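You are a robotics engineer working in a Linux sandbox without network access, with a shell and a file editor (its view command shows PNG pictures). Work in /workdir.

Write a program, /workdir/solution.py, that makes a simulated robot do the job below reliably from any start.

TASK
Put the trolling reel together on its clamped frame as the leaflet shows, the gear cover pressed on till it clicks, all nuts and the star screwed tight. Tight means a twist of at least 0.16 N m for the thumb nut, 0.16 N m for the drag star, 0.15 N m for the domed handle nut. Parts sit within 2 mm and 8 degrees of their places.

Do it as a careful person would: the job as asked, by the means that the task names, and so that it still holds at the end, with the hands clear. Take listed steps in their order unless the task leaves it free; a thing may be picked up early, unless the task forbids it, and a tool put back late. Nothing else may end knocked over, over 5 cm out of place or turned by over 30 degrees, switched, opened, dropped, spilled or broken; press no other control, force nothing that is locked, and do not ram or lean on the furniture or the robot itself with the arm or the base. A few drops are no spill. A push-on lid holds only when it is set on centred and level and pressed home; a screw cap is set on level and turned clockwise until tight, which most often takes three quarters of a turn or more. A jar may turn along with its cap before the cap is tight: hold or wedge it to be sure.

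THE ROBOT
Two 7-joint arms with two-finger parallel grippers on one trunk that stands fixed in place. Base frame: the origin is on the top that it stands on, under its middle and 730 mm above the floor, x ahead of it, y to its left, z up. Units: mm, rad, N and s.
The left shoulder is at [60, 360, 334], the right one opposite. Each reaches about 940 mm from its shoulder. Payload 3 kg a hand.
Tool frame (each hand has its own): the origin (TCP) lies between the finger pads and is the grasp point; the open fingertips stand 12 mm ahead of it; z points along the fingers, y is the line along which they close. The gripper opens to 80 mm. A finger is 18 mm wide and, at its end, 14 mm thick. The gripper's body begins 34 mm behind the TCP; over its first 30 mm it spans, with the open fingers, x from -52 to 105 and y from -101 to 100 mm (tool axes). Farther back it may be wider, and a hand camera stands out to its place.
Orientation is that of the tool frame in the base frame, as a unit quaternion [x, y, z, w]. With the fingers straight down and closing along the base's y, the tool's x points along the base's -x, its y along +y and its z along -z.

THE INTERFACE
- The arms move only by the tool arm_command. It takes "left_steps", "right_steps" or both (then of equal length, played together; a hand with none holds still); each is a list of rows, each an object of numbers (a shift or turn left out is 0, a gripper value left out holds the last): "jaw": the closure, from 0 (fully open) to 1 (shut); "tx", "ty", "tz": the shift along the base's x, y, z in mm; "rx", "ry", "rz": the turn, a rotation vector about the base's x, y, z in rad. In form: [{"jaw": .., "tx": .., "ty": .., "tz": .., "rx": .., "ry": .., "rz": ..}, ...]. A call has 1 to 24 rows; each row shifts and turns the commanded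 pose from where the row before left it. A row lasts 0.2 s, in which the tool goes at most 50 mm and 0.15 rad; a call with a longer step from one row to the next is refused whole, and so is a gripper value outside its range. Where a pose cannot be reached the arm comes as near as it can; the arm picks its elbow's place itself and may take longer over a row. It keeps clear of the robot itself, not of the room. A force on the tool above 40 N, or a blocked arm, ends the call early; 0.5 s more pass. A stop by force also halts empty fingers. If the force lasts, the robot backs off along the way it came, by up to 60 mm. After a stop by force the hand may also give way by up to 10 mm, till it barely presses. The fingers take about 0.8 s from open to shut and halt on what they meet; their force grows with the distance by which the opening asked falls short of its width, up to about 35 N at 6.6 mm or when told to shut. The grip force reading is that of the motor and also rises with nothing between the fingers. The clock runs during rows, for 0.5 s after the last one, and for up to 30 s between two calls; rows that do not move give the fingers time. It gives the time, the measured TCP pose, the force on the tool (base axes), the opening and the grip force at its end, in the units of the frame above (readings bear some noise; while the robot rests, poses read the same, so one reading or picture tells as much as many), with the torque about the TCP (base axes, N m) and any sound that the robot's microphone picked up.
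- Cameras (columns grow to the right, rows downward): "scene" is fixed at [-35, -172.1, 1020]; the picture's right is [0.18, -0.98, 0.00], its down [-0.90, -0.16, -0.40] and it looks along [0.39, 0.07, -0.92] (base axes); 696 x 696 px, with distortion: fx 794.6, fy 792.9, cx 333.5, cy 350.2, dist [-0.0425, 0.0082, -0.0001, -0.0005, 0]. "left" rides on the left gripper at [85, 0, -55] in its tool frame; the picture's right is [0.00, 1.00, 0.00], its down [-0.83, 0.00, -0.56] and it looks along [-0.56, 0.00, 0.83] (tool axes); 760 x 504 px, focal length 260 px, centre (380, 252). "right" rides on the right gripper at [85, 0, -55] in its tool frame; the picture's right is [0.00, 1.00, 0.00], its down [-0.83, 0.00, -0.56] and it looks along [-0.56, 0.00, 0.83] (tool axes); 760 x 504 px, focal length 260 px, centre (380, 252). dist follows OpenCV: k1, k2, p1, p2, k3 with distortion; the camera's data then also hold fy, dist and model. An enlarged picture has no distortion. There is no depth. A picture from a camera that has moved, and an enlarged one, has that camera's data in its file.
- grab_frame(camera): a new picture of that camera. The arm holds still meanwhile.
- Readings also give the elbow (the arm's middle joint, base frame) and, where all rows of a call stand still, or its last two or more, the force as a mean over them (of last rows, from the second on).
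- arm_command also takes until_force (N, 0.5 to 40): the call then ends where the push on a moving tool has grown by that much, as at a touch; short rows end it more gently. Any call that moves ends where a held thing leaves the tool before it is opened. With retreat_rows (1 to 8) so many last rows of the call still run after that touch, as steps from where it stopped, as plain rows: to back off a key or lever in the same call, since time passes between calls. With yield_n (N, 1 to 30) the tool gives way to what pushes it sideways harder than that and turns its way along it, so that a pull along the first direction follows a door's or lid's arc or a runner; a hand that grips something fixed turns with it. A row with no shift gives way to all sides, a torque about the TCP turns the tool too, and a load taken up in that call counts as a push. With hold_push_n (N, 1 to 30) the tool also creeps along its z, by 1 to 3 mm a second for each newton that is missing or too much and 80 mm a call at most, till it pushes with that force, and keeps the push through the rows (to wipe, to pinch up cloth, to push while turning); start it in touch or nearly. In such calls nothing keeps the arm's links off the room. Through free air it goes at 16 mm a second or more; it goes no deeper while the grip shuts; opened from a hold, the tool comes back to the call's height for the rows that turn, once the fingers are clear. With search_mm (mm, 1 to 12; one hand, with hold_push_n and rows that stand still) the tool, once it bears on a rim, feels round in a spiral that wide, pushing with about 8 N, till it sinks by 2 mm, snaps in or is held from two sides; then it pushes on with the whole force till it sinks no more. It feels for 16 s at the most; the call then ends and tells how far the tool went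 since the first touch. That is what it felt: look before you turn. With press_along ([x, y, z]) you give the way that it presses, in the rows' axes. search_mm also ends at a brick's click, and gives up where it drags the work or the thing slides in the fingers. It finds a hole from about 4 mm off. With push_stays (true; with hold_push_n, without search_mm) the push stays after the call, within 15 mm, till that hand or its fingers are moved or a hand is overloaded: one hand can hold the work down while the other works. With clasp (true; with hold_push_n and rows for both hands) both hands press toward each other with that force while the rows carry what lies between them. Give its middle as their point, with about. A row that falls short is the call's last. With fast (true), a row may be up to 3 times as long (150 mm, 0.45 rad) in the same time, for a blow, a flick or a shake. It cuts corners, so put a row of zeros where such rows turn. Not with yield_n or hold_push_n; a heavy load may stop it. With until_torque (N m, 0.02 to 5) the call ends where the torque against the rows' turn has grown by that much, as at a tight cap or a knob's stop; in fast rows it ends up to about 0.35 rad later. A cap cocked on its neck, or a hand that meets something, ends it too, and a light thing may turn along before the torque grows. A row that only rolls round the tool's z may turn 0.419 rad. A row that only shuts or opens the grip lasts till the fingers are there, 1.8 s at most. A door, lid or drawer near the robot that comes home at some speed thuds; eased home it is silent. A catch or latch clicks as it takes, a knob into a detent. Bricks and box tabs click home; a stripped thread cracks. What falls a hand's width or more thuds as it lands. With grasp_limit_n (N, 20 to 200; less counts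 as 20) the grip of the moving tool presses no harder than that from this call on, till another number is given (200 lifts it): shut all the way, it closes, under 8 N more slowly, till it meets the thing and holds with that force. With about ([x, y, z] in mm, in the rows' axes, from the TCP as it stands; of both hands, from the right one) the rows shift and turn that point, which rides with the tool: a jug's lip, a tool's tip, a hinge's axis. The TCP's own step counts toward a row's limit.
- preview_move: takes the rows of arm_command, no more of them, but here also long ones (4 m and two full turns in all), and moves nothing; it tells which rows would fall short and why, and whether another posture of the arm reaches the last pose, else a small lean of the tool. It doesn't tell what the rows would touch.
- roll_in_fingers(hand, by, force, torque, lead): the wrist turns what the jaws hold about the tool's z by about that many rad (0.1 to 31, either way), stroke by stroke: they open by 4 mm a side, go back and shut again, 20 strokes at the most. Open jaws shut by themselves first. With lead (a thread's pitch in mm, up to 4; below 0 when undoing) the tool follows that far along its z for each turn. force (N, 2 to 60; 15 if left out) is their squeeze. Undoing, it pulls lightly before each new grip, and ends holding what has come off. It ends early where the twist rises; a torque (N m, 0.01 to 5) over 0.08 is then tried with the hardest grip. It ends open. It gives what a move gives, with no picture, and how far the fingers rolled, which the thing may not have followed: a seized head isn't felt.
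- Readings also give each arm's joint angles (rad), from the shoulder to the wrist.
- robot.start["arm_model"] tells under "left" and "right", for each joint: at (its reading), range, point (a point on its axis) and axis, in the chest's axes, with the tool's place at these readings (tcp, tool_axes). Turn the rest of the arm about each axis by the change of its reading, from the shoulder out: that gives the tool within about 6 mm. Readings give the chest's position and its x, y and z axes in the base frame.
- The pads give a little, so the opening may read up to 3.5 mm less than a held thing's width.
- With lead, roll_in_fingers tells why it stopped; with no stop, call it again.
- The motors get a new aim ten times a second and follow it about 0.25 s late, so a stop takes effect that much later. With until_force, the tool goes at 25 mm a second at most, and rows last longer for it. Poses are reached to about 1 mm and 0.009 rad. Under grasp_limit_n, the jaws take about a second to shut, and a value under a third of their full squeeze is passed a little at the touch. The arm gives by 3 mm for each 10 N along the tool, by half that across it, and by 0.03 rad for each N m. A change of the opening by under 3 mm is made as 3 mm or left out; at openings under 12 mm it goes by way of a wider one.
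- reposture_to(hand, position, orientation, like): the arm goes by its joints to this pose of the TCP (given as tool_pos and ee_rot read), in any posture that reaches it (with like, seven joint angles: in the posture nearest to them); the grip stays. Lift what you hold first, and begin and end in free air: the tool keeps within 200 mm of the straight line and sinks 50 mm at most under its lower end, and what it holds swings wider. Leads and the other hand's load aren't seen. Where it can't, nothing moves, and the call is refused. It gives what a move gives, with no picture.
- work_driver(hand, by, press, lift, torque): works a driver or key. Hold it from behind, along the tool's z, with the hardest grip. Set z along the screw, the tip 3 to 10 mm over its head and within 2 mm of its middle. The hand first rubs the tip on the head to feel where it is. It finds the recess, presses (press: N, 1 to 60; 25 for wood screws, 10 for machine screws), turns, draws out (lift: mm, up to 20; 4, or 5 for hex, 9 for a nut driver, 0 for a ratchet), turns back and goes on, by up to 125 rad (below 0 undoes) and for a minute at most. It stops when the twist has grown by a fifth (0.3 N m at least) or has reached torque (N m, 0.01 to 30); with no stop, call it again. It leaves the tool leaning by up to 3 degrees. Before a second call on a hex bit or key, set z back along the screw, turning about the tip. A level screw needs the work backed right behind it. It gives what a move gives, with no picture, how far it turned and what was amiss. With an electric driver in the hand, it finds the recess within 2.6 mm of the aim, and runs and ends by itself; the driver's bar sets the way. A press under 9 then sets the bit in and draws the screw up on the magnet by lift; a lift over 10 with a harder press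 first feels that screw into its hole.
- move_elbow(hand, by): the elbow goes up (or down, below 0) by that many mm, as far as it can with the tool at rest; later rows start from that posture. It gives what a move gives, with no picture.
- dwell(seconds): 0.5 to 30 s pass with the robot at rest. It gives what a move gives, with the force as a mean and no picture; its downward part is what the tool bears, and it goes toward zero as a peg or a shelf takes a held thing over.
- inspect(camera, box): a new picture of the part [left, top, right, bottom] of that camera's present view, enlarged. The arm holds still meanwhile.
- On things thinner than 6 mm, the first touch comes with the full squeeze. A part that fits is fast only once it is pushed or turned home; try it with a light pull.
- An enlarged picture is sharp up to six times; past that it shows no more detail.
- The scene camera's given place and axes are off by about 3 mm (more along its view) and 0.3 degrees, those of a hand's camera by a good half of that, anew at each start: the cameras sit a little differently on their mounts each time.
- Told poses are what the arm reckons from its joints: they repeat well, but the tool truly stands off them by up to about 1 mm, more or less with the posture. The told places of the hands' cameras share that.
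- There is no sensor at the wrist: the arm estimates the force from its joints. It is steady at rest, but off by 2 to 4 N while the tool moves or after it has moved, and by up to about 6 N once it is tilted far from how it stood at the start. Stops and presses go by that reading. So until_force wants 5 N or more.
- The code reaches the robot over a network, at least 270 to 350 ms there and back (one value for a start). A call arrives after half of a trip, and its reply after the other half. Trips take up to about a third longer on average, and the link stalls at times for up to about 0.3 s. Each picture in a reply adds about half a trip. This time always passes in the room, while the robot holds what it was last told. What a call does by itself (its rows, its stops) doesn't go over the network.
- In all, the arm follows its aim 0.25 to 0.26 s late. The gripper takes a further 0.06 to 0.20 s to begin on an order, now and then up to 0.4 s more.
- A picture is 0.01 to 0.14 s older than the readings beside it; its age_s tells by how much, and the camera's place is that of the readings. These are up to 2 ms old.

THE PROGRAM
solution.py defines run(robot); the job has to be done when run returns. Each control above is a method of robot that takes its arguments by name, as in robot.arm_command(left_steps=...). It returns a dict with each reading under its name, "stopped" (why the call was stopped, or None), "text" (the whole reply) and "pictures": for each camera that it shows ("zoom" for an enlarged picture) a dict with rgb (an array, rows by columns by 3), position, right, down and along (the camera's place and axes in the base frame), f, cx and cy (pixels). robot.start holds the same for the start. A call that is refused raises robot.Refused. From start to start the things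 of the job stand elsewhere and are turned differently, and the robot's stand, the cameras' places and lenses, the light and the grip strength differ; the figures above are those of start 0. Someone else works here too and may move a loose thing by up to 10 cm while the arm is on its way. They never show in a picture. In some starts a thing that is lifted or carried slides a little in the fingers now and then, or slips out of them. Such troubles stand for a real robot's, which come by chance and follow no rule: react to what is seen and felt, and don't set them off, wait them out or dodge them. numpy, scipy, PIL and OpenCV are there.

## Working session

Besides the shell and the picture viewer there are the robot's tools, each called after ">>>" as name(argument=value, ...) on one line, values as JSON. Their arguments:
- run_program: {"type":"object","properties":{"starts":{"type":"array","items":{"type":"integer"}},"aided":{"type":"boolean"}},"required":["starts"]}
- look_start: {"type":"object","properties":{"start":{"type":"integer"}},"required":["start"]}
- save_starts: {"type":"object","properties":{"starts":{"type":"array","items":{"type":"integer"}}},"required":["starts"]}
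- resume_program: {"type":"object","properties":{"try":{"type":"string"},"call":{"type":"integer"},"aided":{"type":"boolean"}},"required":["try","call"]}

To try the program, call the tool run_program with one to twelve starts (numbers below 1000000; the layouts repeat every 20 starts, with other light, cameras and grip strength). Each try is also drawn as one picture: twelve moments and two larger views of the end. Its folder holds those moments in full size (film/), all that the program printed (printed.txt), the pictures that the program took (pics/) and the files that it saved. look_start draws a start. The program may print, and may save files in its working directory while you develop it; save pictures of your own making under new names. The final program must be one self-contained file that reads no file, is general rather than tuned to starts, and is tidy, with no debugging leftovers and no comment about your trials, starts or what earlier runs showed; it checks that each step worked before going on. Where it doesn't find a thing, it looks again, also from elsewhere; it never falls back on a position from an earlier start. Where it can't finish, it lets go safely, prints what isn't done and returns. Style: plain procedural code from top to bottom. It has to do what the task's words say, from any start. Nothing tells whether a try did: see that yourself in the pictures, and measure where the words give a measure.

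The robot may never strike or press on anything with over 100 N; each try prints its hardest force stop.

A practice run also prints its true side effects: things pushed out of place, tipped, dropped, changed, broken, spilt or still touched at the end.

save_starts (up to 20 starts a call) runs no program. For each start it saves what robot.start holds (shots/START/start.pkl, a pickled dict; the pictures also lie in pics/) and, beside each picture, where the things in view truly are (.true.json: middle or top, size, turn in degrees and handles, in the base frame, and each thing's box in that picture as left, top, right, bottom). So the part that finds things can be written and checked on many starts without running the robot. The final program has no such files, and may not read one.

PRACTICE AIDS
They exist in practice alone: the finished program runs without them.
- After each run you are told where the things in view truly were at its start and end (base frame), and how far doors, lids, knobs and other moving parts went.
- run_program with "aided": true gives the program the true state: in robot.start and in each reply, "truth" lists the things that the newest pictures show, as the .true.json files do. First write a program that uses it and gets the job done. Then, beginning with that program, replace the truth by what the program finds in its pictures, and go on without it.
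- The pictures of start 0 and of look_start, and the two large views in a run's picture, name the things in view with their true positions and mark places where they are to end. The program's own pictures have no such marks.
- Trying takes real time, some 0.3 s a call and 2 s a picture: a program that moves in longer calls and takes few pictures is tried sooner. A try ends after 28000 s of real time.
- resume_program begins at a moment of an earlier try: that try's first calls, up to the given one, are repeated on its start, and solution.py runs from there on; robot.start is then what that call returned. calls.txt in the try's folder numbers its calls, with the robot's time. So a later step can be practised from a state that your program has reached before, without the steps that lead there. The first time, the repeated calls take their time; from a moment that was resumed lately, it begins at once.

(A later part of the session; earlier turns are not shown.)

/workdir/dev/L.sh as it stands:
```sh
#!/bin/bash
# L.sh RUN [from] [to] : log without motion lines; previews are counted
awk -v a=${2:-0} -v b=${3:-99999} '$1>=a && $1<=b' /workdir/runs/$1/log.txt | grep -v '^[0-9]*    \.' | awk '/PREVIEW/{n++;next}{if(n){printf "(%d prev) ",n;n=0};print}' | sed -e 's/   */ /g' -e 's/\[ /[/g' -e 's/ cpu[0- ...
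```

>>> run_program(starts=[113,106,110,118,100,108,103,102,111,109,119,116], aided=true)

```text
start 113: the program ran to its end; ended at 3526 s after 1430 calls; force stops 0; side effects: none; picture: runs/033_start113/film.png
truly, at the start (base frame, mm): reel pillar middle [415.0, -100.0, 36.0], turned -90.0 degrees; reel pillar middle [415.0, -35.0, 36.0], turned -90.0 degrees; reel foot middle [140.0, -41.0, 28.0], turned 137.0 degrees; wound reel spool middle [223.0, -393.0, 54.0], turned 77.0 degrees; reel head plate middle [445.0, -393.0, 43.0], turned -90.0 degrees; small pinion middle [200.0, -283.0, 7.0], turned 0.0 degrees; main gear middle [330.0, -547.0, 19.0], turned -90.0 degrees; black drag washer middle [350.0, -100.0, 19.0], turned -90.0 degrees; steel washer middle [268.0, -88.0, 9.0], turned -70.0 degrees; white spacer sleeve middle [414.0, -548.0, 16.0], turned 1.0 degrees; reel handle middle [188.0, -483.0, 22.0], turned -173.0 degrees; thumb nut middle [483.0, -162.0, 7.0], turned 142.0 degrees; thumb nut middle [558.0, 0.0, 7.0], turned 49.0 degrees; thumb nut middle [502.0, 26.0, 7.0], turned 117.0 degrees; gear cover middle [334.0, -350.0, 20.0], turned -14.0 degrees; drag star middle [330.0, -460.0, 19.0], turned -90.0 degrees
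truly, at the end (base frame, mm): reel pillar middle [349.0, -175.0, 58.0], turned -68.0 degrees; reel pillar middle [349.0, -276.0, 58.0], turned -75.0 degrees; reel foot middle [284.0, -225.0, 58.0], turned -90.0 degrees; wound reel spool middle [340.0, -225.0, 67.0], turned 80.0 degrees; reel head plate middle [340.0, -225.0, 121.0], turned -90.0 degrees; small pinion middle [145.0, -300.0, 7.0], turned 0.0 degrees; main gear middle [370.0, -225.0, 101.0], turned -118.0 degrees; black drag washer middle [350.0, -100.0, 19.0], turned -90.0 degrees; steel washer middle [268.0, -88.0, 9.0], turned -70.0 degrees; white spacer sleeve middle [414.0, -548.0, 16.0], turned 1.0 degrees; reel handle middle [187.0, -483.0, 22.0], turned -171.0 degrees; thumb nut middle [349.0, -175.0, 101.0], turned 148.0 degrees; thumb nut middle [349.0, -275.0, 101.0], turned 29.0 degrees; thumb nut middle [289.0, -225.0, 101.0], turned 84.0 degrees; gear cover middle [334.0, -350.0, 20.0], turned -14.0 degrees; drag star middle [330.0, -460.0, 19.0], turned -90.0 degrees
Setback: the pinion has moved.
Setback: the pinion is not where it was seen.
Setback: the fingers met something on their way down to the thumb nut.
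Setback: the fingers met something on their way down to the thumb nut.
Setback: the fingers met something on their way down to the thumb nut.
Setback: the fingers met something on their way down to the thumb nut.
Setback: the hand cannot get at the pinion.
Setback: the hand cannot get at the pinion.
Setback: the hand cannot get at the pinion.
Setback: the hand cannot get at the pinion.
Setback: the hand cannot get at the pinion.
Setback: the hand cannot get at the pinion.
Setback: the hand cannot get at the pinion.
Setback: the hand cannot get at the pinion.
Setback: the hand cannot get at the pinion.
Setback: the hand cannot get at the pinion.
Setback: the hand cannot get at the pinion.
Setback: the hand cannot get at the pinion.
Setback: the hand cannot get at the pinion.
Setback: the hand cannot get at the pinion.
Setback: the hand cannot get at the pinion.
Setback: the hand cannot get at the pinion.
Not done: pinion, black washer, steel washer, sleeve, cover, star, handle, domed nut

start 106: the program ran to its end; ended at 2582 s after 933 calls; force stops 0; side effects: none; picture: runs/033_start106/film.png
truly, at the start (base frame, mm): reel pillar middle [415.0, -300.0, 36.0], turned -90.0 degrees; reel pillar middle [415.0, -235.0, 36.0], turned -90.0 degrees; reel foot middle [196.0, -369.0, 28.0], turned -169.0 degrees; wound reel spool middle [450.0, -730.0, 56.0], turned -90.0 degrees; reel head plate middle [444.0, -564.0, 43.0], turned -87.0 degrees; small pinion middle [233.0, -492.0, 7.0], turned 178.0 degrees; main gear middle [330.0, -747.0, 19.0], turned -90.0 degrees; black drag washer middle [350.0, -300.0, 19.0], turned -90.0 degrees; steel washer middle [262.0, -238.0, 9.0], turned -96.0 degrees; white spacer sleeve middle [149.0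, -638.0, 8.0], turned -161.0 degrees; reel handle middle [232.0, -769.0, 23.0], turned 134.0 degrees; thumb nut middle [238.0, -299.0, 15.0], turned -28.0 degrees; thumb nut middle [459.0, -259.0, 15.0], turned -43.0 degrees; thumb nut middle [496.0, -166.0, 7.0], turned -173.0 degrees; gear cover middle [107.0, -528.0, 12.0], turned 82.0 degrees; drag star middle [330.0, -660.0, 19.0], turned -90.0 degrees
truly, at the end (base frame, mm): reel pillar middle [415.0, -300.0, 36.0], turned -90.0 degrees; reel pillar middle [415.0, -235.0, 36.0], turned -90.0 degrees; reel foot middle [191.0, -356.0, 11.0], turned -167.0 degrees; wound reel spool middle [450.0, -730.0, 56.0], turned -90.0 degrees; reel head plate middle [444.0, -564.0, 43.0], turned -87.0 degrees; small pinion middle [301.0, -614.0, 15.0], turned 97.0 degrees; main gear middle [330.0, -747.0, 19.0], turned -90.0 degrees; black drag washer middle [409.0, -165.0, 2.0], turned -74.0 degrees; white spacer sleeve middle [149.0, -638.0, 8.0], turned -161.0 degrees; reel handle middle [232.0, -769.0, 23.0], turned 134.0 degrees; thumb nut middle [307.0, -225.0, 15.0], turned -40.0 degrees; thumb nut middle [459.0, -259.0, 15.0], turned -43.0 degrees; thumb nut middle [496.0, -166.0, 7.0], turned -173.0 degrees; gear cover middle [107.0, -528.0, 12.0], turned 82.0 degrees; drag star middle [330.0, -660.0, 19.0], turned -90.0 degrees; domed handle nut middle [208.0, -443.0, 9.0], turned -19.0 degrees
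Setback: the hand cannot reach its goal.
Setback: the hand cannot reach its goal.
Setback: the hand cannot reach its goal.
Setback: the foot did not come with the hand.
Setback: the hand cannot get at the foot.
Setback: the hand cannot get at the foot.
Setback: the hand cannot get at the foot.
Setback: the hand cannot get at the foot.
Setback: the hand cannot get at the foot.
Setback: the hand cannot get at the foot.
Setback: the foot is not where it was seen.
Setback: the foot is not where it was seen.
Setback: the hand cannot get at the foot.
Setback: the foot is not where it was seen.
Setback: the hand cannot get at the foot.
Setback: the hand cannot get at the foot.
Not done: foot, pillar, pillar, spool, head plate, thumb nut, thumb nut, thumb nut, main gear, pinion, black washer, steel washer, sleeve, cover, star, handle, domed nut

start 110: the program ran to its end; ended at 3116 s after 1334 calls; force stops 0; side effects: none; picture: runs/033_start110/film.png
truly, at the start (base frame, mm): reel pillar middle [415.0, -300.0, 36.0], turned -90.0 degrees; reel pillar middle [415.0, -235.0, 36.0], turned -90.0 degrees; reel foot middle [480.0, -459.0, 28.0], turned 79.0 degrees; wound reel spool middle [450.0, -730.0, 56.0], turned -90.0 degrees; reel head plate middle [449.0, -595.0, 43.0], turned -91.0 degrees; small pinion middle [266.0, -211.0, 15.0], turned -151.0 degrees; main gear middle [330.0, -747.0, 19.0], turned -90.0 degrees; black drag washer middle [350.0, -300.0, 19.0], turned -90.0 degrees; steel washer middle [287.0, -260.0, 9.0], turned -117.0 degrees; white spacer sleeve middle [269.0, -692.0, 16.0], turned -157.0 degrees; reel handle middle [282.0, -600.0, 17.0], turned 82.0 degrees; thumb nut middle [130.0, -482.0, 7.0], turned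 142.0 degrees; thumb nut middle [176.0, -448.0, 7.0], turned -106.0 degrees; gear cover middle [98.0, -645.0, 12.0], turned 140.0 degrees; drag star middle [331.0, -659.0, 19.0], turned -90.0 degrees; domed handle nut middle [234.0, -745.0, 17.0], turned -92.0 degrees
truly, at the end (base frame, mm): reel pillar middle [349.0, -374.0, 58.0], turned -95.0 degrees; reel pillar middle [349.0, -475.0, 58.0], turned -111.0 degrees; reel foot middle [284.0, -425.0, 58.0], turned -90.0 degrees; wound reel spool middle [340.0, -425.0, 67.0], turned -34.0 degrees; reel head plate middle [340.0, -425.0, 121.0], turned -91.0 degrees; black drag washer middle [370.0, -426.0, 107.0], turned -172.0 degrees; reel handle middle [370.0, -426.0, 156.0], turned -90.0 degrees; thumb nut middle [349.0, -475.0, 101.0], turned 155.0 degrees; thumb nut middle [289.0, -425.0, 101.0], turned 175.0 degrees; thumb nut middle [349.0, -375.0, 101.0], turned -35.0 degrees; gear cover middle [362.0, -426.0, 106.0], turned -88.0 degrees; drag star middle [370.0, -425.0, 133.0], turned -34.0 degrees; domed handle nut middle [370.0, -425.0, 155.0], turned -78.0 degrees
Setback: there is no clear way for the hand.
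Setback: there is no clear way for the hand.
Setback: there is no clear way for the hand.
The reel is put together.

start 118: the program ran to its end; ended at 3912 s after 1778 calls; force stops 0; side effects: none; picture: runs/033_start118/film.png
truly, at the start (base frame, mm): reel pillar middle [415.0, 100.0, 36.0], turned -90.0 degrees; reel pillar middle [415.0, 165.0, 36.0], turned -90.0 degrees; reel foot middle [382.0, 252.0, 28.0], turned -11.0 degrees; wound reel spool middle [419.0, -317.0, 54.0], turned -89.0 degrees; reel head plate middle [437.0, -191.0, 43.0], turned -90.0 degrees; small pinion middle [97.0, 36.0, 7.0], turned 65.0 degrees; main gear middle [330.0, -347.0, 19.0], turned -90.0 degrees; black drag washer middle [350.0, 100.0, 19.0], turned -90.0 degrees; steel washer middle [289.0, 136.0, 9.0], turned -118.0 degrees; white spacer sleeve middle [202.0, -197.0, 16.0], turned -29.0 degrees; reel handle middle [220.0, -107.0, 23.0], turned -57.0 degrees; thumb nut middle [205.0, -4.0, 7.0], turned 32.0 degrees; thumb nut middle [153.0, 186.0, 7.0], turned 175.0 degrees; thumb nut middle [479.0, 21.0, 7.0], turned -129.0 degrees; gear cover middle [467.0, -50.0, 12.0], turned -84.0 degrees; drag star middle [330.0, -260.0, 19.0], turned -90.0 degrees
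truly, at the end (base frame, mm): reel pillar middle [349.0, 25.0, 58.0], turned -67.0 degrees; reel pillar middle [349.0, -76.0, 58.0], turned -69.0 degrees; reel foot middle [284.0, -25.0, 58.0], turned -90.0 degrees; wound reel spool middle [340.0, -25.0, 67.0], turned -14.0 degrees; reel head plate middle [340.0, -25.0, 121.0], turned -90.0 degrees; reel handle middle [371.0, -25.0, 156.0], turned -90.0 degrees; thumb nut middle [289.0, -25.0, 101.0], turned 45.0 degrees; thumb nut middle [349.0, -75.0, 101.0], turned 178.0 degrees; thumb nut middle [349.0, 25.0, 101.0], turned 52.0 degrees; gear cover middle [362.0, -25.0, 106.0], turned -89.0 degrees; drag star middle [370.0, -25.0, 133.0], turned -96.0 degrees; domed handle nut middle [380.0, -393.0, 13.0], turned 177.0 degrees; wire brush middle [370.0, -620.0, 170.0], turned -88.0 degrees
Setback: the handle is not where it was seen.
Setback: the handle is not where it was seen.
Setback: the domed nut was not found.
Setback: the domed nut is not where it was seen.
Setback: the domed nut is not where it was seen.
Setback: the domed nut is not where it was seen.
Setback: the domed nut is not where it was seen.
Setback: the domed nut is not where it was seen.
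Setback: the domed nut is not where it was seen.
Setback: the domed nut is not where it was seen.
Setback: the domed nut is not where it was seen.
Setback: the domed nut is not where it was seen.
Setback: the domed nut is not where it was seen.
Setback: the domed nut is not where it was seen.
Setback: the domed nut is not where it was seen.
Setback: the domed nut is not where it was seen.
Setback: the domed nut is not where it was seen.
Setback: the domed nut is not where it was seen.
Not done: domed nut

start 100: the program ran to its end; ended at 2603 s after 1160 calls; force stops 0; side effects: none; picture: runs/033_start100/film.png
truly, at the start (base frame, mm): reel pillar middle [415.0, 100.0, 36.0], turned -90.0 degrees; reel pillar middle [415.0, 165.0, 36.0], turned -90.0 degrees; reel foot middle [534.0, 174.0, 28.0], turned -138.0 degrees; wound reel spool middle [450.0, -330.0, 56.0], turned -90.0 degrees; reel head plate middle [445.0, -197.0, 43.0], turned -90.0 degrees; small pinion middle [249.0, 119.0, 15.0], turned 113.0 degrees; main gear middle [330.0, -347.0, 19.0], turned -90.0 degrees; black drag washer middle [350.0, 100.0, 19.0], turned -90.0 degrees; steel washer middle [293.0, 173.0, 9.0], turned -84.0 degrees; white spacer sleeve middle [260.0, -235.0, 16.0], turned 151.0 degrees; reel handle middle [134.0, -25.0, 15.0], turned -179.0 degrees; thumb nut middle [207.0, -183.0, 15.0], turned -35.0 degrees; thumb nut middle [287.0, -194.0, 15.0], turned 17.0 degrees; thumb nut middle [86.0, 41.0, 7.0], turned 12.0 degrees; gear cover middle [468.0, -7.0, 12.0], turned 6.0 degrees; drag star middle [330.0, -260.0, 19.0], turned -90.0 degrees
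truly, at the end (base frame, mm): reel pillar middle [349.0, 25.0, 58.0], turned -82.0 degrees; reel pillar middle [348.0, -75.0, 58.0], turned -150.0 degrees; reel foot middle [284.0, -25.0, 58.0], turned -90.0 degrees; wound reel spool middle [340.0, -25.0, 67.0], turned -60.0 degrees; reel head plate middle [340.0, -25.0, 121.0], turned -90.0 degrees; reel handle middle [370.0, -25.0, 156.0], turned -92.0 degrees; thumb nut middle [349.0, 25.0, 101.0], turned 100.0 degrees; thumb nut middle [349.0, -75.0, 101.0], turned -4.0 degrees; thumb nut middle [289.0, -25.0, 101.0], turned -42.0 degrees; gear cover middle [362.0, -26.0, 106.0], turned -85.0 degrees; drag star middle [370.0, -25.0, 133.0], turned -4.0 degrees; domed handle nut middle [370.0, -25.0, 155.0], turned 90.0 degrees; wire brush middle [370.0, -620.0, 170.0], turned -88.0 degrees
Setback: there is no clear way for the hand.
Setback: the thumb nut has moved.
Setback: the thumb nut is not where it was seen.
Setback: the pinion is not where it was seen.
Setback: the pinion is not where it was seen.
The reel is put together.

start 108: the program ran to its end; ended at 2264 s after 1030 calls; force stops 1, the hardest at 40 N; side effects: none; picture: runs/033_start108/film.png
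truly, at the start (base frame, mm): reel pillar middle [415.0, 100.0, 36.0], turned -90.0 degrees; reel pillar middle [415.0, 165.0, 36.0], turned -90.0 degrees; reel foot middle [467.0, 47.0, 28.0], turned -111.0 degrees; wound reel spool middle [450.0, -330.0, 56.0], turned -90.0 degrees; reel head plate middle [445.0, -193.0, 43.0], turned -90.0 degrees; small pinion middle [403.0, 226.0, 7.0], turned -6.0 degrees; main gear middle [330.0, -347.0, 19.0], turned -90.0 degrees; black drag washer middle [350.0, 100.0, 19.0], turned -90.0 degrees; steel washer middle [293.0, 138.0, 9.0], turned -114.0 degrees; white spacer sleeve middle [116.0, -65.0, 8.0], turned -30.0 degrees; reel handle middle [218.0, -140.0, 23.0], turned -170.0 degrees; thumb nut middle [114.0, -196.0, 7.0], turned -135.0 degrees; thumb nut middle [220.0, 4.0, 7.0], turned -24.0 degrees; thumb nut middle [456.0, -82.0, 7.0], turned -7.0 degrees; gear cover middle [332.0, -165.0, 20.0], turned -90.0 degrees; drag star middle [330.0, -260.0, 19.0], turned -90.0 degrees
truly, at the end (base frame, mm): reel pillar middle [349.0, -76.0, 58.0], turned -112.0 degrees; reel pillar middle [349.0, 25.0, 58.0], turned -72.0 degrees; reel foot middle [284.0, -25.0, 58.0], turned -90.0 degrees; wound reel spool middle [340.0, -25.0, 67.0], turned -60.0 degrees; reel head plate middle [340.0, -25.0, 121.0], turned -90.0 degrees; small pinion middle [340.0, -25.0, 101.0], turned -97.0 degrees; reel handle middle [370.0, -25.0, 156.0], turned 89.0 degrees; thumb nut middle [349.0, 25.0, 101.0], turned -126.0 degrees; thumb nut middle [349.0, -75.0, 101.0], turned 69.0 degrees; thumb nut middle [289.0, -25.0, 101.0], turned -8.0 degrees; gear cover middle [362.0, -25.0, 106.0], turned -90.0 degrees; drag star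 middle [370.0, -25.0, 133.0], turned -10.0 degrees; domed handle nut middle [370.0, -25.0, 155.0], turned 120.0 degrees; wire brush middle [370.0, -620.0, 170.0], turned -88.0 degrees
Setback: the fingers do not get round with the star.
Setback: the handle did not come with the hand.
The reel is put together.

start 103: the program ran to its end; ended at 2329 s after 1054 calls; force stops 0; side effects: none; picture: runs/033_start103/film.png
truly, at the start (base frame, mm): reel pillar middle [415.0, -100.0, 36.0], turned -90.0 degrees; reel pillar middle [415.0, -35.0, 36.0], turned -90.0 degrees; reel foot middle [446.0, -204.0, 28.0], turned 155.0 degrees; wound reel spool middle [426.0, -558.0, 54.0], turned 60.0 degrees; reel head plate middle [447.0, -383.0, 43.0], turned -93.0 degrees; main gear middle [330.0, -547.0, 19.0], turned -90.0 degrees; black drag washer middle [350.0, -100.0, 19.0], turned -90.0 degrees; steel washer middle [278.0, -33.0, 9.0], turned -88.0 degrees; white spacer sleeve middle [205.0, -551.0, 16.0], turned 50.0 degrees; reel handle middle [225.0, -484.0, 23.0], turned -148.0 degrees; thumb nut middle [442.0, 29.0, 7.0], turned 178.0 degrees; thumb nut middle [512.0, -13.0, 15.0], turned 83.0 degrees; gear cover middle [222.0, -196.0, 12.0], turned 18.0 degrees; drag star middle [330.0, -460.0, 19.0], turned -90.0 degrees; domed handle nut middle [129.0, -484.0, 9.0], turned -95.0 degrees; red lead boot middle [490.0, 163.0, 24.0], turned 180.0 degrees
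truly, at the end (base frame, mm): reel pillar middle [349.0, -275.0, 58.0], turned -120.0 degrees; reel foot middle [284.0, -225.0, 58.0], turned -90.0 degrees; wound reel spool middle [340.0, -225.0, 67.0], turned 163.0 degrees; reel head plate middle [340.0, -225.0, 121.0], turned -90.0 degrees; reel handle middle [370.0, -225.0, 156.0], turned -92.0 degrees; thumb nut middle [349.0, -275.0, 101.0], turned 169.0 degrees; thumb nut middle [289.0, -225.0, 101.0], turned 98.0 degrees; thumb nut middle [349.0, -175.0, 101.0], turned 167.0 degrees; gear cover middle [362.0, -224.0, 106.0], turned -92.0 degrees; drag star middle [370.0, -225.0, 133.0], turned -67.0 degrees; domed handle nut middle [370.0, -225.0, 155.0], turned -63.0 degrees
Setback: the steel washer is not where it was seen.
Setback: the fingers met something on their way down to the steel washer.
The reel is put together.

start 102: the program ran to its end; ended at 2290 s after 1046 calls; force stops 0; side effects: none; picture: runs/033_start102/film.png
truly, at the start (base frame, mm): reel pillar middle [415.0, 100.0, 36.0], turned -90.0 degrees; reel pillar middle [415.0, 165.0, 36.0], turned -90.0 degrees; reel foot middle [213.0, 118.0, 36.0], turned 167.0 degrees; wound reel spool middle [450.0, -330.0, 56.0], turned -90.0 degrees; reel head plate middle [448.0, -185.0, 43.0], turned -90.0 degrees; small pinion middle [456.0, 24.0, 7.0], turned -166.0 degrees; main gear middle [330.0, -347.0, 19.0], turned -90.0 degrees; black drag washer middle [350.0, 100.0, 19.0], turned -90.0 degrees; steel washer middle [283.0, 106.0, 9.0], turned -86.0 degrees; white spacer sleeve middle [248.0, -313.0, 16.0], turned -50.0 degrees; reel handle middle [281.0, -203.0, 17.0], turned -97.0 degrees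; thumb nut middle [454.0, -45.0, 7.0], turned -173.0 degrees; thumb nut middle [179.0, -107.0, 7.0], turned 119.0 degrees; thumb nut middle [493.0, -89.0, 7.0], turned 25.0 degrees; gear cover middle [334.0, -171.0, 20.0], turned -88.0 degrees; drag star middle [330.0, -260.0, 19.0], turned -90.0 degrees
truly, at the end (base frame, mm): reel pillar middle [349.0, 25.0, 58.0], turned -83.0 degrees; reel pillar middle [348.0, -75.0, 58.0], turned -158.0 degrees; reel foot middle [284.0, -24.0, 58.0], turned -90.0 degrees; wound reel spool middle [340.0, -25.0, 67.0], turned 0.0 degrees; reel head plate middle [340.0, -25.0, 121.0], turned -90.0 degrees; small pinion middle [340.0, -25.0, 101.0], turned -22.0 degrees; white spacer sleeve middle [370.0, -25.0, 119.0], turned -63.0 degrees; reel handle middle [370.0, -26.0, 156.0], turned -91.0 degrees; thumb nut middle [289.0, -25.0, 101.0], turned -14.0 degrees; thumb nut middle [349.0, 25.0, 101.0], turned -50.0 degrees; thumb nut middle [349.0, -75.0, 101.0], turned 44.0 degrees; gear cover middle [362.0, -25.0, 106.0], turned -91.0 degrees; drag star middle [370.0, -25.0, 133.0], turned -81.0 degrees; domed handle nut middle [370.0, -25.0, 155.0], turned 171.0 degrees; wire brush middle [370.0, -620.0, 170.0], turned -88.0 degrees
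Setback: there is no clear way for the hand.
The reel is put together.

start 111: the program ran to its end; ended at 2375 s after 1096 calls; force stops 0; side effects: none; picture: runs/033_start111/film.png
truly, at the start (base frame, mm): reel pillar middle [415.0, 100.0, 36.0], turned -90.0 degrees; reel pillar middle [415.0, 165.0, 36.0], turned -90.0 degrees; reel foot middle [484.0, 237.0, 11.0], turned 11.0 degrees; wound reel spool middle [435.0, -357.0, 54.0], turned -93.0 degrees; reel head plate middle [438.0, -212.0, 43.0], turned -93.0 degrees; small pinion middle [473.0, 147.0, 15.0], turned 66.0 degrees; main gear middle [330.0, -347.0, 19.0], turned -90.0 degrees; black drag washer middle [350.0, 100.0, 19.0], turned -90.0 degrees; steel washer middle [288.0, 153.0, 9.0], turned -53.0 degrees; white spacer sleeve middle [221.0, -8.0, 8.0], turned 28.0 degrees; reel handle middle [152.0, -107.0, 15.0], turned 5.0 degrees; thumb nut middle [262.0, 228.0, 7.0], turned -29.0 degrees; thumb nut middle [66.0, 110.0, 7.0], turned -153.0 degrees; thumb nut middle [464.0, 98.0, 15.0], turned 93.0 degrees; gear cover middle [108.0, -27.0, 12.0], turned -109.0 degrees; drag star middle [330.0, -260.0, 19.0], turned -93.0 degrees
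truly, at the end (base frame, mm): reel pillar middle [349.0, 25.0, 58.0], turned -68.0 degrees; reel pillar middle [349.0, -75.0, 58.0], turned -127.0 degrees; reel foot middle [284.0, -25.0, 58.0], turned -90.0 degrees; wound reel spool middle [340.0, -25.0, 67.0], turned 0.0 degrees; reel head plate middle [341.0, -25.0, 121.0], turned -90.0 degrees; small pinion middle [340.0, -25.0, 101.0], turned -85.0 degrees; white spacer sleeve middle [371.0, -25.0, 119.0], turned 5.0 degrees; reel handle middle [370.0, -25.0, 156.0], turned -91.0 degrees; thumb nut middle [349.0, -75.0, 101.0], turned 150.0 degrees; thumb nut middle [349.0, 25.0, 101.0], turned 101.0 degrees; thumb nut middle [289.0, -25.0, 101.0], turned 116.0 degrees; gear cover middle [363.0, -25.0, 106.0], turned -91.0 degrees; drag star middle [371.0, -25.0, 133.0], turned -83.0 degrees; domed handle nut middle [371.0, -25.0, 155.0], turned -20.0 degrees; wire brush middle [370.0, -620.0, 170.0], turned -88.0 degrees
Setback: the fingers met something on their way down to the foot.
Setback: the fingers met something on their way down to the foot.
Setback: the cover has moved.
Setback: the cover is not where it was seen.
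The reel is put together.

start 109: the program ran to its end; ended at 2453 s after 1060 calls; force stops 1, the hardest at 40 N; side effects: none; picture: runs/033_start109/film.png
truly, at the start (base frame, mm): reel pillar middle [415.0, 100.0, 36.0], turned -90.0 degrees; reel pillar middle [415.0, 165.0, 36.0], turned -90.0 degrees; reel foot middle [476.0, -88.0, 28.0], turned -26.0 degrees; wound reel spool middle [450.0, -330.0, 56.0], turned -90.0 degrees; reel head plate middle [445.0, -193.0, 43.0], turned -90.0 degrees; small pinion middle [322.0, 226.0, 7.0], turned 22.0 degrees; main gear middle [330.0, -347.0, 19.0], turned -90.0 degrees; black drag washer middle [350.0, 100.0, 19.0], turned -90.0 degrees; steel washer middle [350.0, 165.0, 18.0], turned -90.0 degrees; white spacer sleeve middle [319.0, -190.0, 16.0], turned -12.0 degrees; reel handle middle [228.0, -157.0, 31.0], turned -102.0 degrees; thumb nut middle [379.0, 251.0, 11.0], turned -1.0 degrees; thumb nut middle [492.0, 11.0, 7.0], turned 159.0 degrees; thumb nut middle [118.0, -127.0, 7.0], turned 32.0 degrees; gear cover middle [162.0, -46.0, 12.0], turned -69.0 degrees; drag star middle [330.0, -260.0, 19.0], turned -90.0 degrees
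truly, at the end (base frame, mm): reel pillar middle [349.0, 26.0, 58.0], turned -142.0 degrees; reel pillar middle [349.0, -76.0, 58.0], turned -129.0 degrees; reel foot middle [284.0, -25.0, 58.0], turned -90.0 degrees; wound reel spool middle [340.0, -25.0, 67.0], turned -165.0 degrees; reel head plate middle [340.0, -26.0, 121.0], turned -90.0 degrees; white spacer sleeve middle [370.0, -26.0, 119.0], turned 43.0 degrees; reel handle middle [370.0, -25.0, 156.0], turned -92.0 degrees; thumb nut middle [349.0, -75.0, 101.0], turned -161.0 degrees; thumb nut middle [289.0, -25.0, 101.0], turned -33.0 degrees; thumb nut middle [349.0, 25.0, 101.0], turned -163.0 degrees; gear cover middle [362.0, -27.0, 106.0], turned -89.0 degrees; drag star middle [370.0, -25.0, 133.0], turned -19.0 degrees; domed handle nut middle [370.0, -25.0, 155.0], turned 3.0 degrees; wire brush middle [370.0, -620.0, 170.0], turned -88.0 degrees
Setback: the fingers met something on their way down to the thumb nut.
Setback: the hand was stopped: stopped in row 4 (right hand): the held thing left the tool; the commanded pose is now the measured one.
The reel is put together.

start 119: the program ran to its end; ended at 2444 s after 1120 calls; force stops 0; side effects: none; picture: runs/033_start119/film.png
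truly, at the start (base frame, mm): reel pillar middle [415.0, 100.0, 36.0], turned -90.0 degrees; reel pillar middle [415.0, 165.0, 36.0], turned -90.0 degrees; reel foot middle [445.0, 193.0, 36.0], turned -92.0 degrees; wound reel spool middle [237.0, -114.0, 51.0], turned 173.0 degrees; reel head plate middle [451.0, -186.0, 43.0], turned -91.0 degrees; small pinion middle [42.0, 106.0, 7.0], turned -151.0 degrees; main gear middle [330.0, -347.0, 19.0], turned -90.0 degrees; black drag washer middle [350.0, 100.0, 19.0], turned -90.0 degrees; steel washer middle [326.0, 170.0, 9.0], turned -100.0 degrees; white spacer sleeve middle [176.0, -288.0, 7.0], turned -87.0 degrees; reel handle middle [137.0, -193.0, 15.0], turned 48.0 degrees; thumb nut middle [258.0, 125.0, 15.0], turned 9.0 degrees; thumb nut middle [469.0, 121.0, 15.0], turned 159.0 degrees; thumb nut middle [172.0, 56.0, 7.0], turned -124.0 degrees; gear cover middle [121.0, -55.0, 12.0], turned 37.0 degrees; drag star middle [330.0, -260.0, 19.0], turned -90.0 degrees
truly, at the end (base frame, mm): reel pillar middle [348.0, 25.0, 58.0], turned -72.0 degrees; reel pillar middle [349.0, -75.0, 58.0], turned -70.0 degrees; reel foot middle [284.0, -25.0, 58.0], turned -90.0 degrees; reel head plate middle [340.0, -25.0, 121.0], turned -90.0 degrees; white spacer sleeve middle [370.0, -25.0, 119.0], turned -126.0 degrees; reel handle middle [370.0, -25.0, 156.0], turned 90.0 degrees; thumb nut middle [349.0, -75.0, 101.0], turned -70.0 degrees; thumb nut middle [289.0, -25.0, 101.0], turned 97.0 degrees; thumb nut middle [349.0, 25.0, 101.0], turned -110.0 degrees; gear cover middle [362.0, -25.0, 106.0], turned -89.0 degrees; drag star middle [370.0, -25.0, 133.0], turned -79.0 degrees; domed handle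 nut middle [370.0, -25.0, 155.0], turned 144.0 degrees; wire brush middle [370.0, -620.0, 170.0], turned -88.0 degrees
Setback: there is no clear way for the hand.
Setback: there is no clear way for the hand.
Setback: there is no clear way for the hand.
Setback: there is no clear way for the hand.
Setback: the handle has moved.
Setback: the handle is not where it was seen.
The reel is put together.

start 116: the program ran to its end; ended at 3997 s after 1887 calls; force stops 1, the hardest at 40 N; side effects: none; picture: runs/033_start116/film.png
truly, at the start (base frame, mm): reel pillar middle [415.0, 100.0, 36.0], turned -90.0 degrees; reel pillar middle [415.0, 165.0, 36.0], turned -90.0 degrees; reel foot middle [280.0, 143.0, 36.0], turned -96.0 degrees; wound reel spool middle [450.0, -330.0, 56.0], turned -90.0 degrees; reel head plate middle [437.0, -210.0, 43.0], turned -90.0 degrees; small pinion middle [316.0, 212.0, 7.0], turned 22.0 degrees; main gear middle [330.0, -347.0, 19.0], turned -90.0 degrees; black drag washer middle [350.0, 100.0, 19.0], turned -90.0 degrees; steel washer middle [350.0, 165.0, 18.0], turned -90.0 degrees; white spacer sleeve middle [348.0, -115.0, 15.0], turned -178.0 degrees; reel handle middle [219.0, -246.0, 23.0], turned -25.0 degrees; thumb nut middle [460.0, -64.0, 7.0], turned 64.0 degrees; thumb nut middle [100.0, 13.0, 7.0], turned -7.0 degrees; gear cover middle [167.0, 13.0, 12.0], turned -17.0 degrees; drag star middle [330.0, -260.0, 19.0], turned -90.0 degrees; domed handle nut middle [216.0, -95.0, 9.0], turned -57.0 degrees
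truly, at the end (base frame, mm): reel pillar middle [349.0, 25.0, 58.0], turned -73.0 degrees; reel pillar middle [349.0, -75.0, 58.0], turned -74.0 degrees; wound reel spool middle [340.0, -25.0, 67.0], turned -14.0 degrees; reel head plate middle [340.0, -25.0, 121.0], turned -90.0 degrees; reel handle middle [370.0, -25.0, 156.0], turned 91.0 degrees; thumb nut middle [349.0, 25.0, 101.0], turned 43.0 degrees; domed handle nut middle [524.0, -246.0, 14.0], turned 142.0 degrees; wire brush middle [370.0, -620.0, 170.0], turned -88.0 degrees
Setback: the thumb nut is not in the hand as it should be.
Setback: the pinion has moved.
Setback: the pinion is not where it was seen.
Setback: the cover was not found.
Setback: the hand was stopped: stopped in row 3 (left hand): the held thing left the tool; the commanded pose is now the measured one.
Setback: there is no clear way for the hand.
Setback: the domed nut does not go on.
Setback: the domed nut is not where it was seen.
Setback: the domed nut is not where it was seen.
Setback: the domed nut is not where it was seen.
Setback: the domed nut is not where it was seen.
Setback: the domed nut is not where it was seen.
Setback: the domed nut is not where it was seen.
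Setback: the domed nut is not where it was seen.
Setback: the domed nut is not where it was seen.
Setback: the domed nut is not where it was seen.
Setback: the domed nut is not where it was seen.
Setback: the domed nut is not where it was seen.
Setback: the domed nut is not where it was seen.
Setback: the domed nut is not where it was seen.
Not done: domed nut
```

```bash
cd /workdir; W=230 dev/L.sh 033_start118 | awk '/STEP 16/{f=1} f' | grep -v "survey\|TRUTH $" | head -50;  W=900 dev/L.sh 033_start118 | grep survey | head -1
```

```text
2333 == STEP 16 domed nut call 1026
2333 SETBACK do_step do_step/bring : the domed nut was not found
2338 recover lost[]
2386 TRUTH
2404 hunt domed nut at[340. -26. 0.] True [401.1 -63. 33.4]up1.0 0.44 TRUTH thumb nut[289.0, -25.0, 101.0]y45.0t0; thumb nut[349.0, -75.0, 101.0]y178.0t0; thumb nut[349.0, 25.0, 101.0]y52.0t0;
2404 plan_for domed nut NONE
2448 best domed nut [394.1 -71.3 34.4] y55.4 t89.9 0.60 o58
2448 SETBACK do_step do_step/bring/<genexpr>/fetch/examine : the domed nut is not where it was seen
2463 recover lost[]
2506 TRUTH
2523 hunt domed nut at[340. -26. 0.] True [370.8 21.8 161.6]up0.9 0.36 TRUTH thumb nut[289.0, -25.0, 101.0]y45.0t0; thumb nut[349.0, -75.0, 101.0]y178.0t0; thumb nut[349.0, 25.0, 101.0]y52.0t0;
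2523 plan_for domed nut right yaw345 pitch-30 open36 cost5.4 spotNone
2541 best domed nut [379.6 -5.1 146. ] y-0.0 t55.9 0.66 o59
2541 SETBACK do_step do_step/bring/<genexpr>/fetch/examine : the domed nut is not where it was seen
2560 recover lost[]
2601 TRUTH
2619 hunt domed nut at[340. -26. 0.] True [380.2 -392.5 9.7]up-0.9 0.48 TRUTH thumb nut[289.0, -25.0, 101.0]y45.0t0; thumb nut[349.0, -75.0, 101.0]y178.0t0; thumb nut[349.0, 25.0, 101.0]y52.0t0;
2619 plan_for domed nut NONE
2649 best domed nut [380.9 -391.7 3.5] y88.3 t16.0 0.65 o60
2649 SETBACK do_step do_step/bring/<genexpr>/fetch/examine : the domed nut is not where it was seen
2661 recover lost[]
2704 TRUTH
2720 hunt domed nut at[340. -26. 0.] True [371. -71.7 154.7]up-0.9 0.30 TRUTH thumb nut[289.0, -25.0, 101.0]y45.0t0; thumb nut[349.0, -75.0, 101.0]y178.0t0; thumb nut[349.0, 25.0, 101.0]y52.0t0;
2720 plan_for domed nut right yaw30 pitch-132 open36 cost15.8 spot[167.4 143.3 15.2]
2736 best domed nut [369.8 -71.9 143.4] y-0.8 t6.3 0.54 o61
2736 SETBACK do_step do_step/bring/<genexpr>/fetch/examine : the domed nut is not where it was seen
2750 recover lost[]
2781 TRUTH
2797 hunt domed nut at[340. -26. 0.] True [370.8 -68.7 171.8]up0.9 0.29 TRUTH thumb nut[289.0, -25.0, 101.0]y45.0t0; thumb nut[349.0, -75.0, 101.0]y178.0t0; thumb nut[349.0, 25.0, 101.0]y52.0t0;
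2797 plan_for domed nut right yaw0 pitch-20 open36 cost6.8 spotNone
2814 best domed nut [365. -58. 178.3] y0.7 t88.4 0.55 o62
2814 SETBACK do_step do_step/bring/<genexpr>/fetch/examine : the domed nut is not where it was seen
2827 recover lost[]
2884 TRUTH
2900 hunt domed nut at[340. -26. 0.] True [375.9 -42.4 144. ]up0.7 0.27 TRUTH thumb nut[289.0, -25.0, 101.0]y45.0t0; thumb nut[349.0, -75.0, 101.0]y178.0t0; thumb nut[349.0, 25.0, 101.0]y52.0t0;
2900 plan_for domed nut NONE
2928 best domed nut [351.5 -73. 129.1] y0.2 t6.0 0.63 o63
2928 SETBACK do_step do_step/bring/<genexpr>/fetch/examine : the domed nut is not where it was seen
2943 recover lost[]
2979 TRUTH
2997 hunt domed nut at[340. -26. 0.] False [524.2 -206.9 20.7]up0.6 0.19 TRUTH thumb nut[289.0, -25.0, 101.0]y45.0t0; thumb nut[349.0, -75.0, 101.0]y178.0t0; thumb nut[349.0, 25.0, 101.0]y52.0t0;
2997 plan_for domed nut left yaw180 pitch30 open29 cost16.8 spotNone
3033 best domed nut [536.1 -191.7 35.3] y-84.1 t86.8 0.62 o64
3033 SETBACK do_step do_step/bring/<genexpr>/fetch/examine : the domed nut is not where it was seen
3044 recover lost[]
3103 TRUTH
3118 hunt domed nut at[340. -26. 0.] False [523.7 -226. 29. ]up-0.6 0.14 TRUTH thumb nut[289.0, -25.0, 101.0]y45.0t0; thumb nut[349.0, -75.0, 101.0]y178.0t0; thumb nut[349.0, 25.0, 101.0]y52.0t0;
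3118 plan_for domed nut left yaw180 pitch105 open36 cost22.1 spot[413.1 -220.1 18.7]
3158 best domed nut [538.3 -244.3 35.4] y47.0 t89.1 0.56 o65
3158 SETBACK do_step do_step/bring/<genexpr>/fetch/examine : the domed nut is not where it was seen
155 survey spool(419,-318)0.69 cover(466,-51)0.72 head(437,-192)0.59 handle(220,-108)0.53 star(330,-261)0.59 steel(289,136)0.63 thumb(205,-5)0.64 thumb(479,20)0.64 thumb(153,185)0.59 foot(382,251)0.47 sleeve(202,-198)0.59 pillar(415,99)0.48 black(350,99)0.50 pillar(416,164)0.43 pinion(97,35)0.46 main(329,-347)0.38
```

```bash
cd /workdir; W=230 dev/L.sh 033_start116 | awk '/STEP 16/{f=1} f' | grep -v "TRUTH $" | head -40
```

```text
2464 == STEP 16 domed nut call 1121
2464 plan_for domed nut left yaw255 pitch0 open29 cost6.9 spotNone
2483 examine domed nut [216.7 -96. 0. ] y0.8 t0.1 up1.0  o68
2483 plan_for domed nut left yaw255 pitch0 open36 cost5.3 spotNone
2505 take domed nut hover0.77 all0.74 d[-0. -0. -0.1] w20.6/21.4
2507 SETBACK do_step do_step/bring/<genexpr>/fetch/put_on/travel/travel : the hand was stopped: stopped in row 3 (left hand): the held thing left the tool; the commanded pose is now the measured one
2512 recover lost[('domed nut', array([216.6, -95.5, 171. ]))]
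2523 hunt domed nut at[216.6 -95.5 171. ] True [220.2 -97.3 8.2]up-1.0 0.57 TRUTH thumb nut[349.0, 25.0, 101.0]y42.0t0; thumb nut[349.0, -75.0, 101.0]y-35.0t0; domed handle nut[219.0, -96.0, 9.0]y-123.0t180;
2523 plan_for domed nut left yaw165 pitch-132 open36 cost23.2 spot[402.6 -218.7 23.2]
2539 examine domed nut* [220.4 -97.1 16.8] y-54.9 t0.0 up-1.0  o69 domed handle nut[219.0, -96.0, 9.0]y-123.0t180;
2539 plan_for domed nut left yaw120 pitch-132 open36 cost23.3 spot[402.6 -218.7 23.2]
2569 take domed nut hover0.62 all0.67 d[0.1 0.1 -0.2] w20.4/21.4
2569 SETBACK do_step do_step/bring/<genexpr>/fetch/set_aside/travel/travel/route : there is no clear way for the hand
2577 has_slid domed nut False d[0.1 -0.2 0. ] r[-0.2 -0. -0.2] tight0.73 loose0.75 d[1.1 -0.4 -0.9] r[0.5 -11.2 0.3] o70
2587 set_aside domed nut [148.3 -136.1 10.2] y-0.2 t90.0
2588 recover lost[]
2588 plan_for domed nut left yaw120 pitch-52 open36 cost15.6 spotNone
2597 examine domed nut* [148.4 -135.6 0.9] y167.1 t0.0 up1.0  o71 domed handle nut[146.0, -135.0, 11.0]y-87.0t90;
2597 plan_for domed nut left yaw60 pitch0 open36 cost4.7 spotNone
2616 take domed nut hover0.48 all0.56 d[0.1 -0. -0.1] w23.2/21.4
2622 has_slid domed nut False d[-0.3 0.9 -1.4] r[0.1 -0.1 -0. ] tight0.57 loose0.69 d[0. -0.7 -6.4] r[0.3 -42.6 1.5] o72
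2640 has_slid domed nut False d[-0.2 -1.8 -1.3] r[-0.2 0.3 0. ] tight0.49 loose0.60 d[-6.9 -1.6 -2.5] r[1.7 -30.4 0.5] o73
2656 has_slid domed nut True d[-8.8 2.4 -2.3] r[-4.1 -39. -1.7] tight0.43 loose0.69 d[-8.8 2.4 -2.3] r[-4.1 -39. -1.7] o74
2663 has_slid domed nut False d[-0.3 -0.3 0.2] r[-0.2 0.6 -0.2] tight0.69 loose0.83 d[-1.8 -0.3 -4.2] r[-0.9 -25.3 -1.4] o75
2706 has_slid domed nut False d[-0.3 0.4 0.1] r[-0.4 0.3 -0.3] tight0.69 loose0.81 d[-4.4 0.1 -3. ] r[-1.2 -27.5 -1.5] o76
2749 SETBACK do_step do_step/bring/<genexpr>/fetch/put_on : the domed nut does not go on
2755 recover lost[('domed nut', array([374.6, -25.5, 166.9]))]
2767 hunt domed nut at[374.6 -25.5 166.9] True [398.6 -65.4 40.4]up0.9 0.35 TRUTH thumb nut[349.0, 25.0, 101.0]y43.0t0; thumb nut[349.0, -75.0, 101.0]y-35.0t0; domed handle nut[524.0, -246.0, 14.0]y142.0t61; thumb nut[289.0, -25.0
2767 plan_for domed nut NONE
2809 best domed nut [402.4 -60.4 34.3] y-125.7 t88.8 0.62 o77
2809 SETBACK do_step do_step/bring/<genexpr>/fetch/examine : the domed nut is not where it was seen
2820 recover lost[]
2857 survey domed(521,-248)0.45
2857 TRUTH domed handle nut[524.0, -246.0, 14.0]y142.0t61;
2872 hunt domed nut at[340.5 -26.6 0. ] True [520.9 -248.2 24.5]up1.0 0.45 TRUTH thumb nut[349.0, 25.0, 101.0]y43.0t0; thumb nut[349.0, -75.0, 101.0]y-35.0t0; domed handle nut[524.0, -246.0, 14.0]y142.0t61; thumb nut[289.0, -25.0,
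2872 plan_for domed nut left yaw0 pitch0 open36 cost10.0 spotNone
2911 best domed nut [531.3 -247. 9.2] y-175.5 t58.2 0.77 o78
2911 SETBACK do_step do_step/bring/<genexpr>/fetch/examine : the domed nut is not where it was seen
2923 recover lost[]
(1 prev) 2974 survey domed(455,-392)0.23
```

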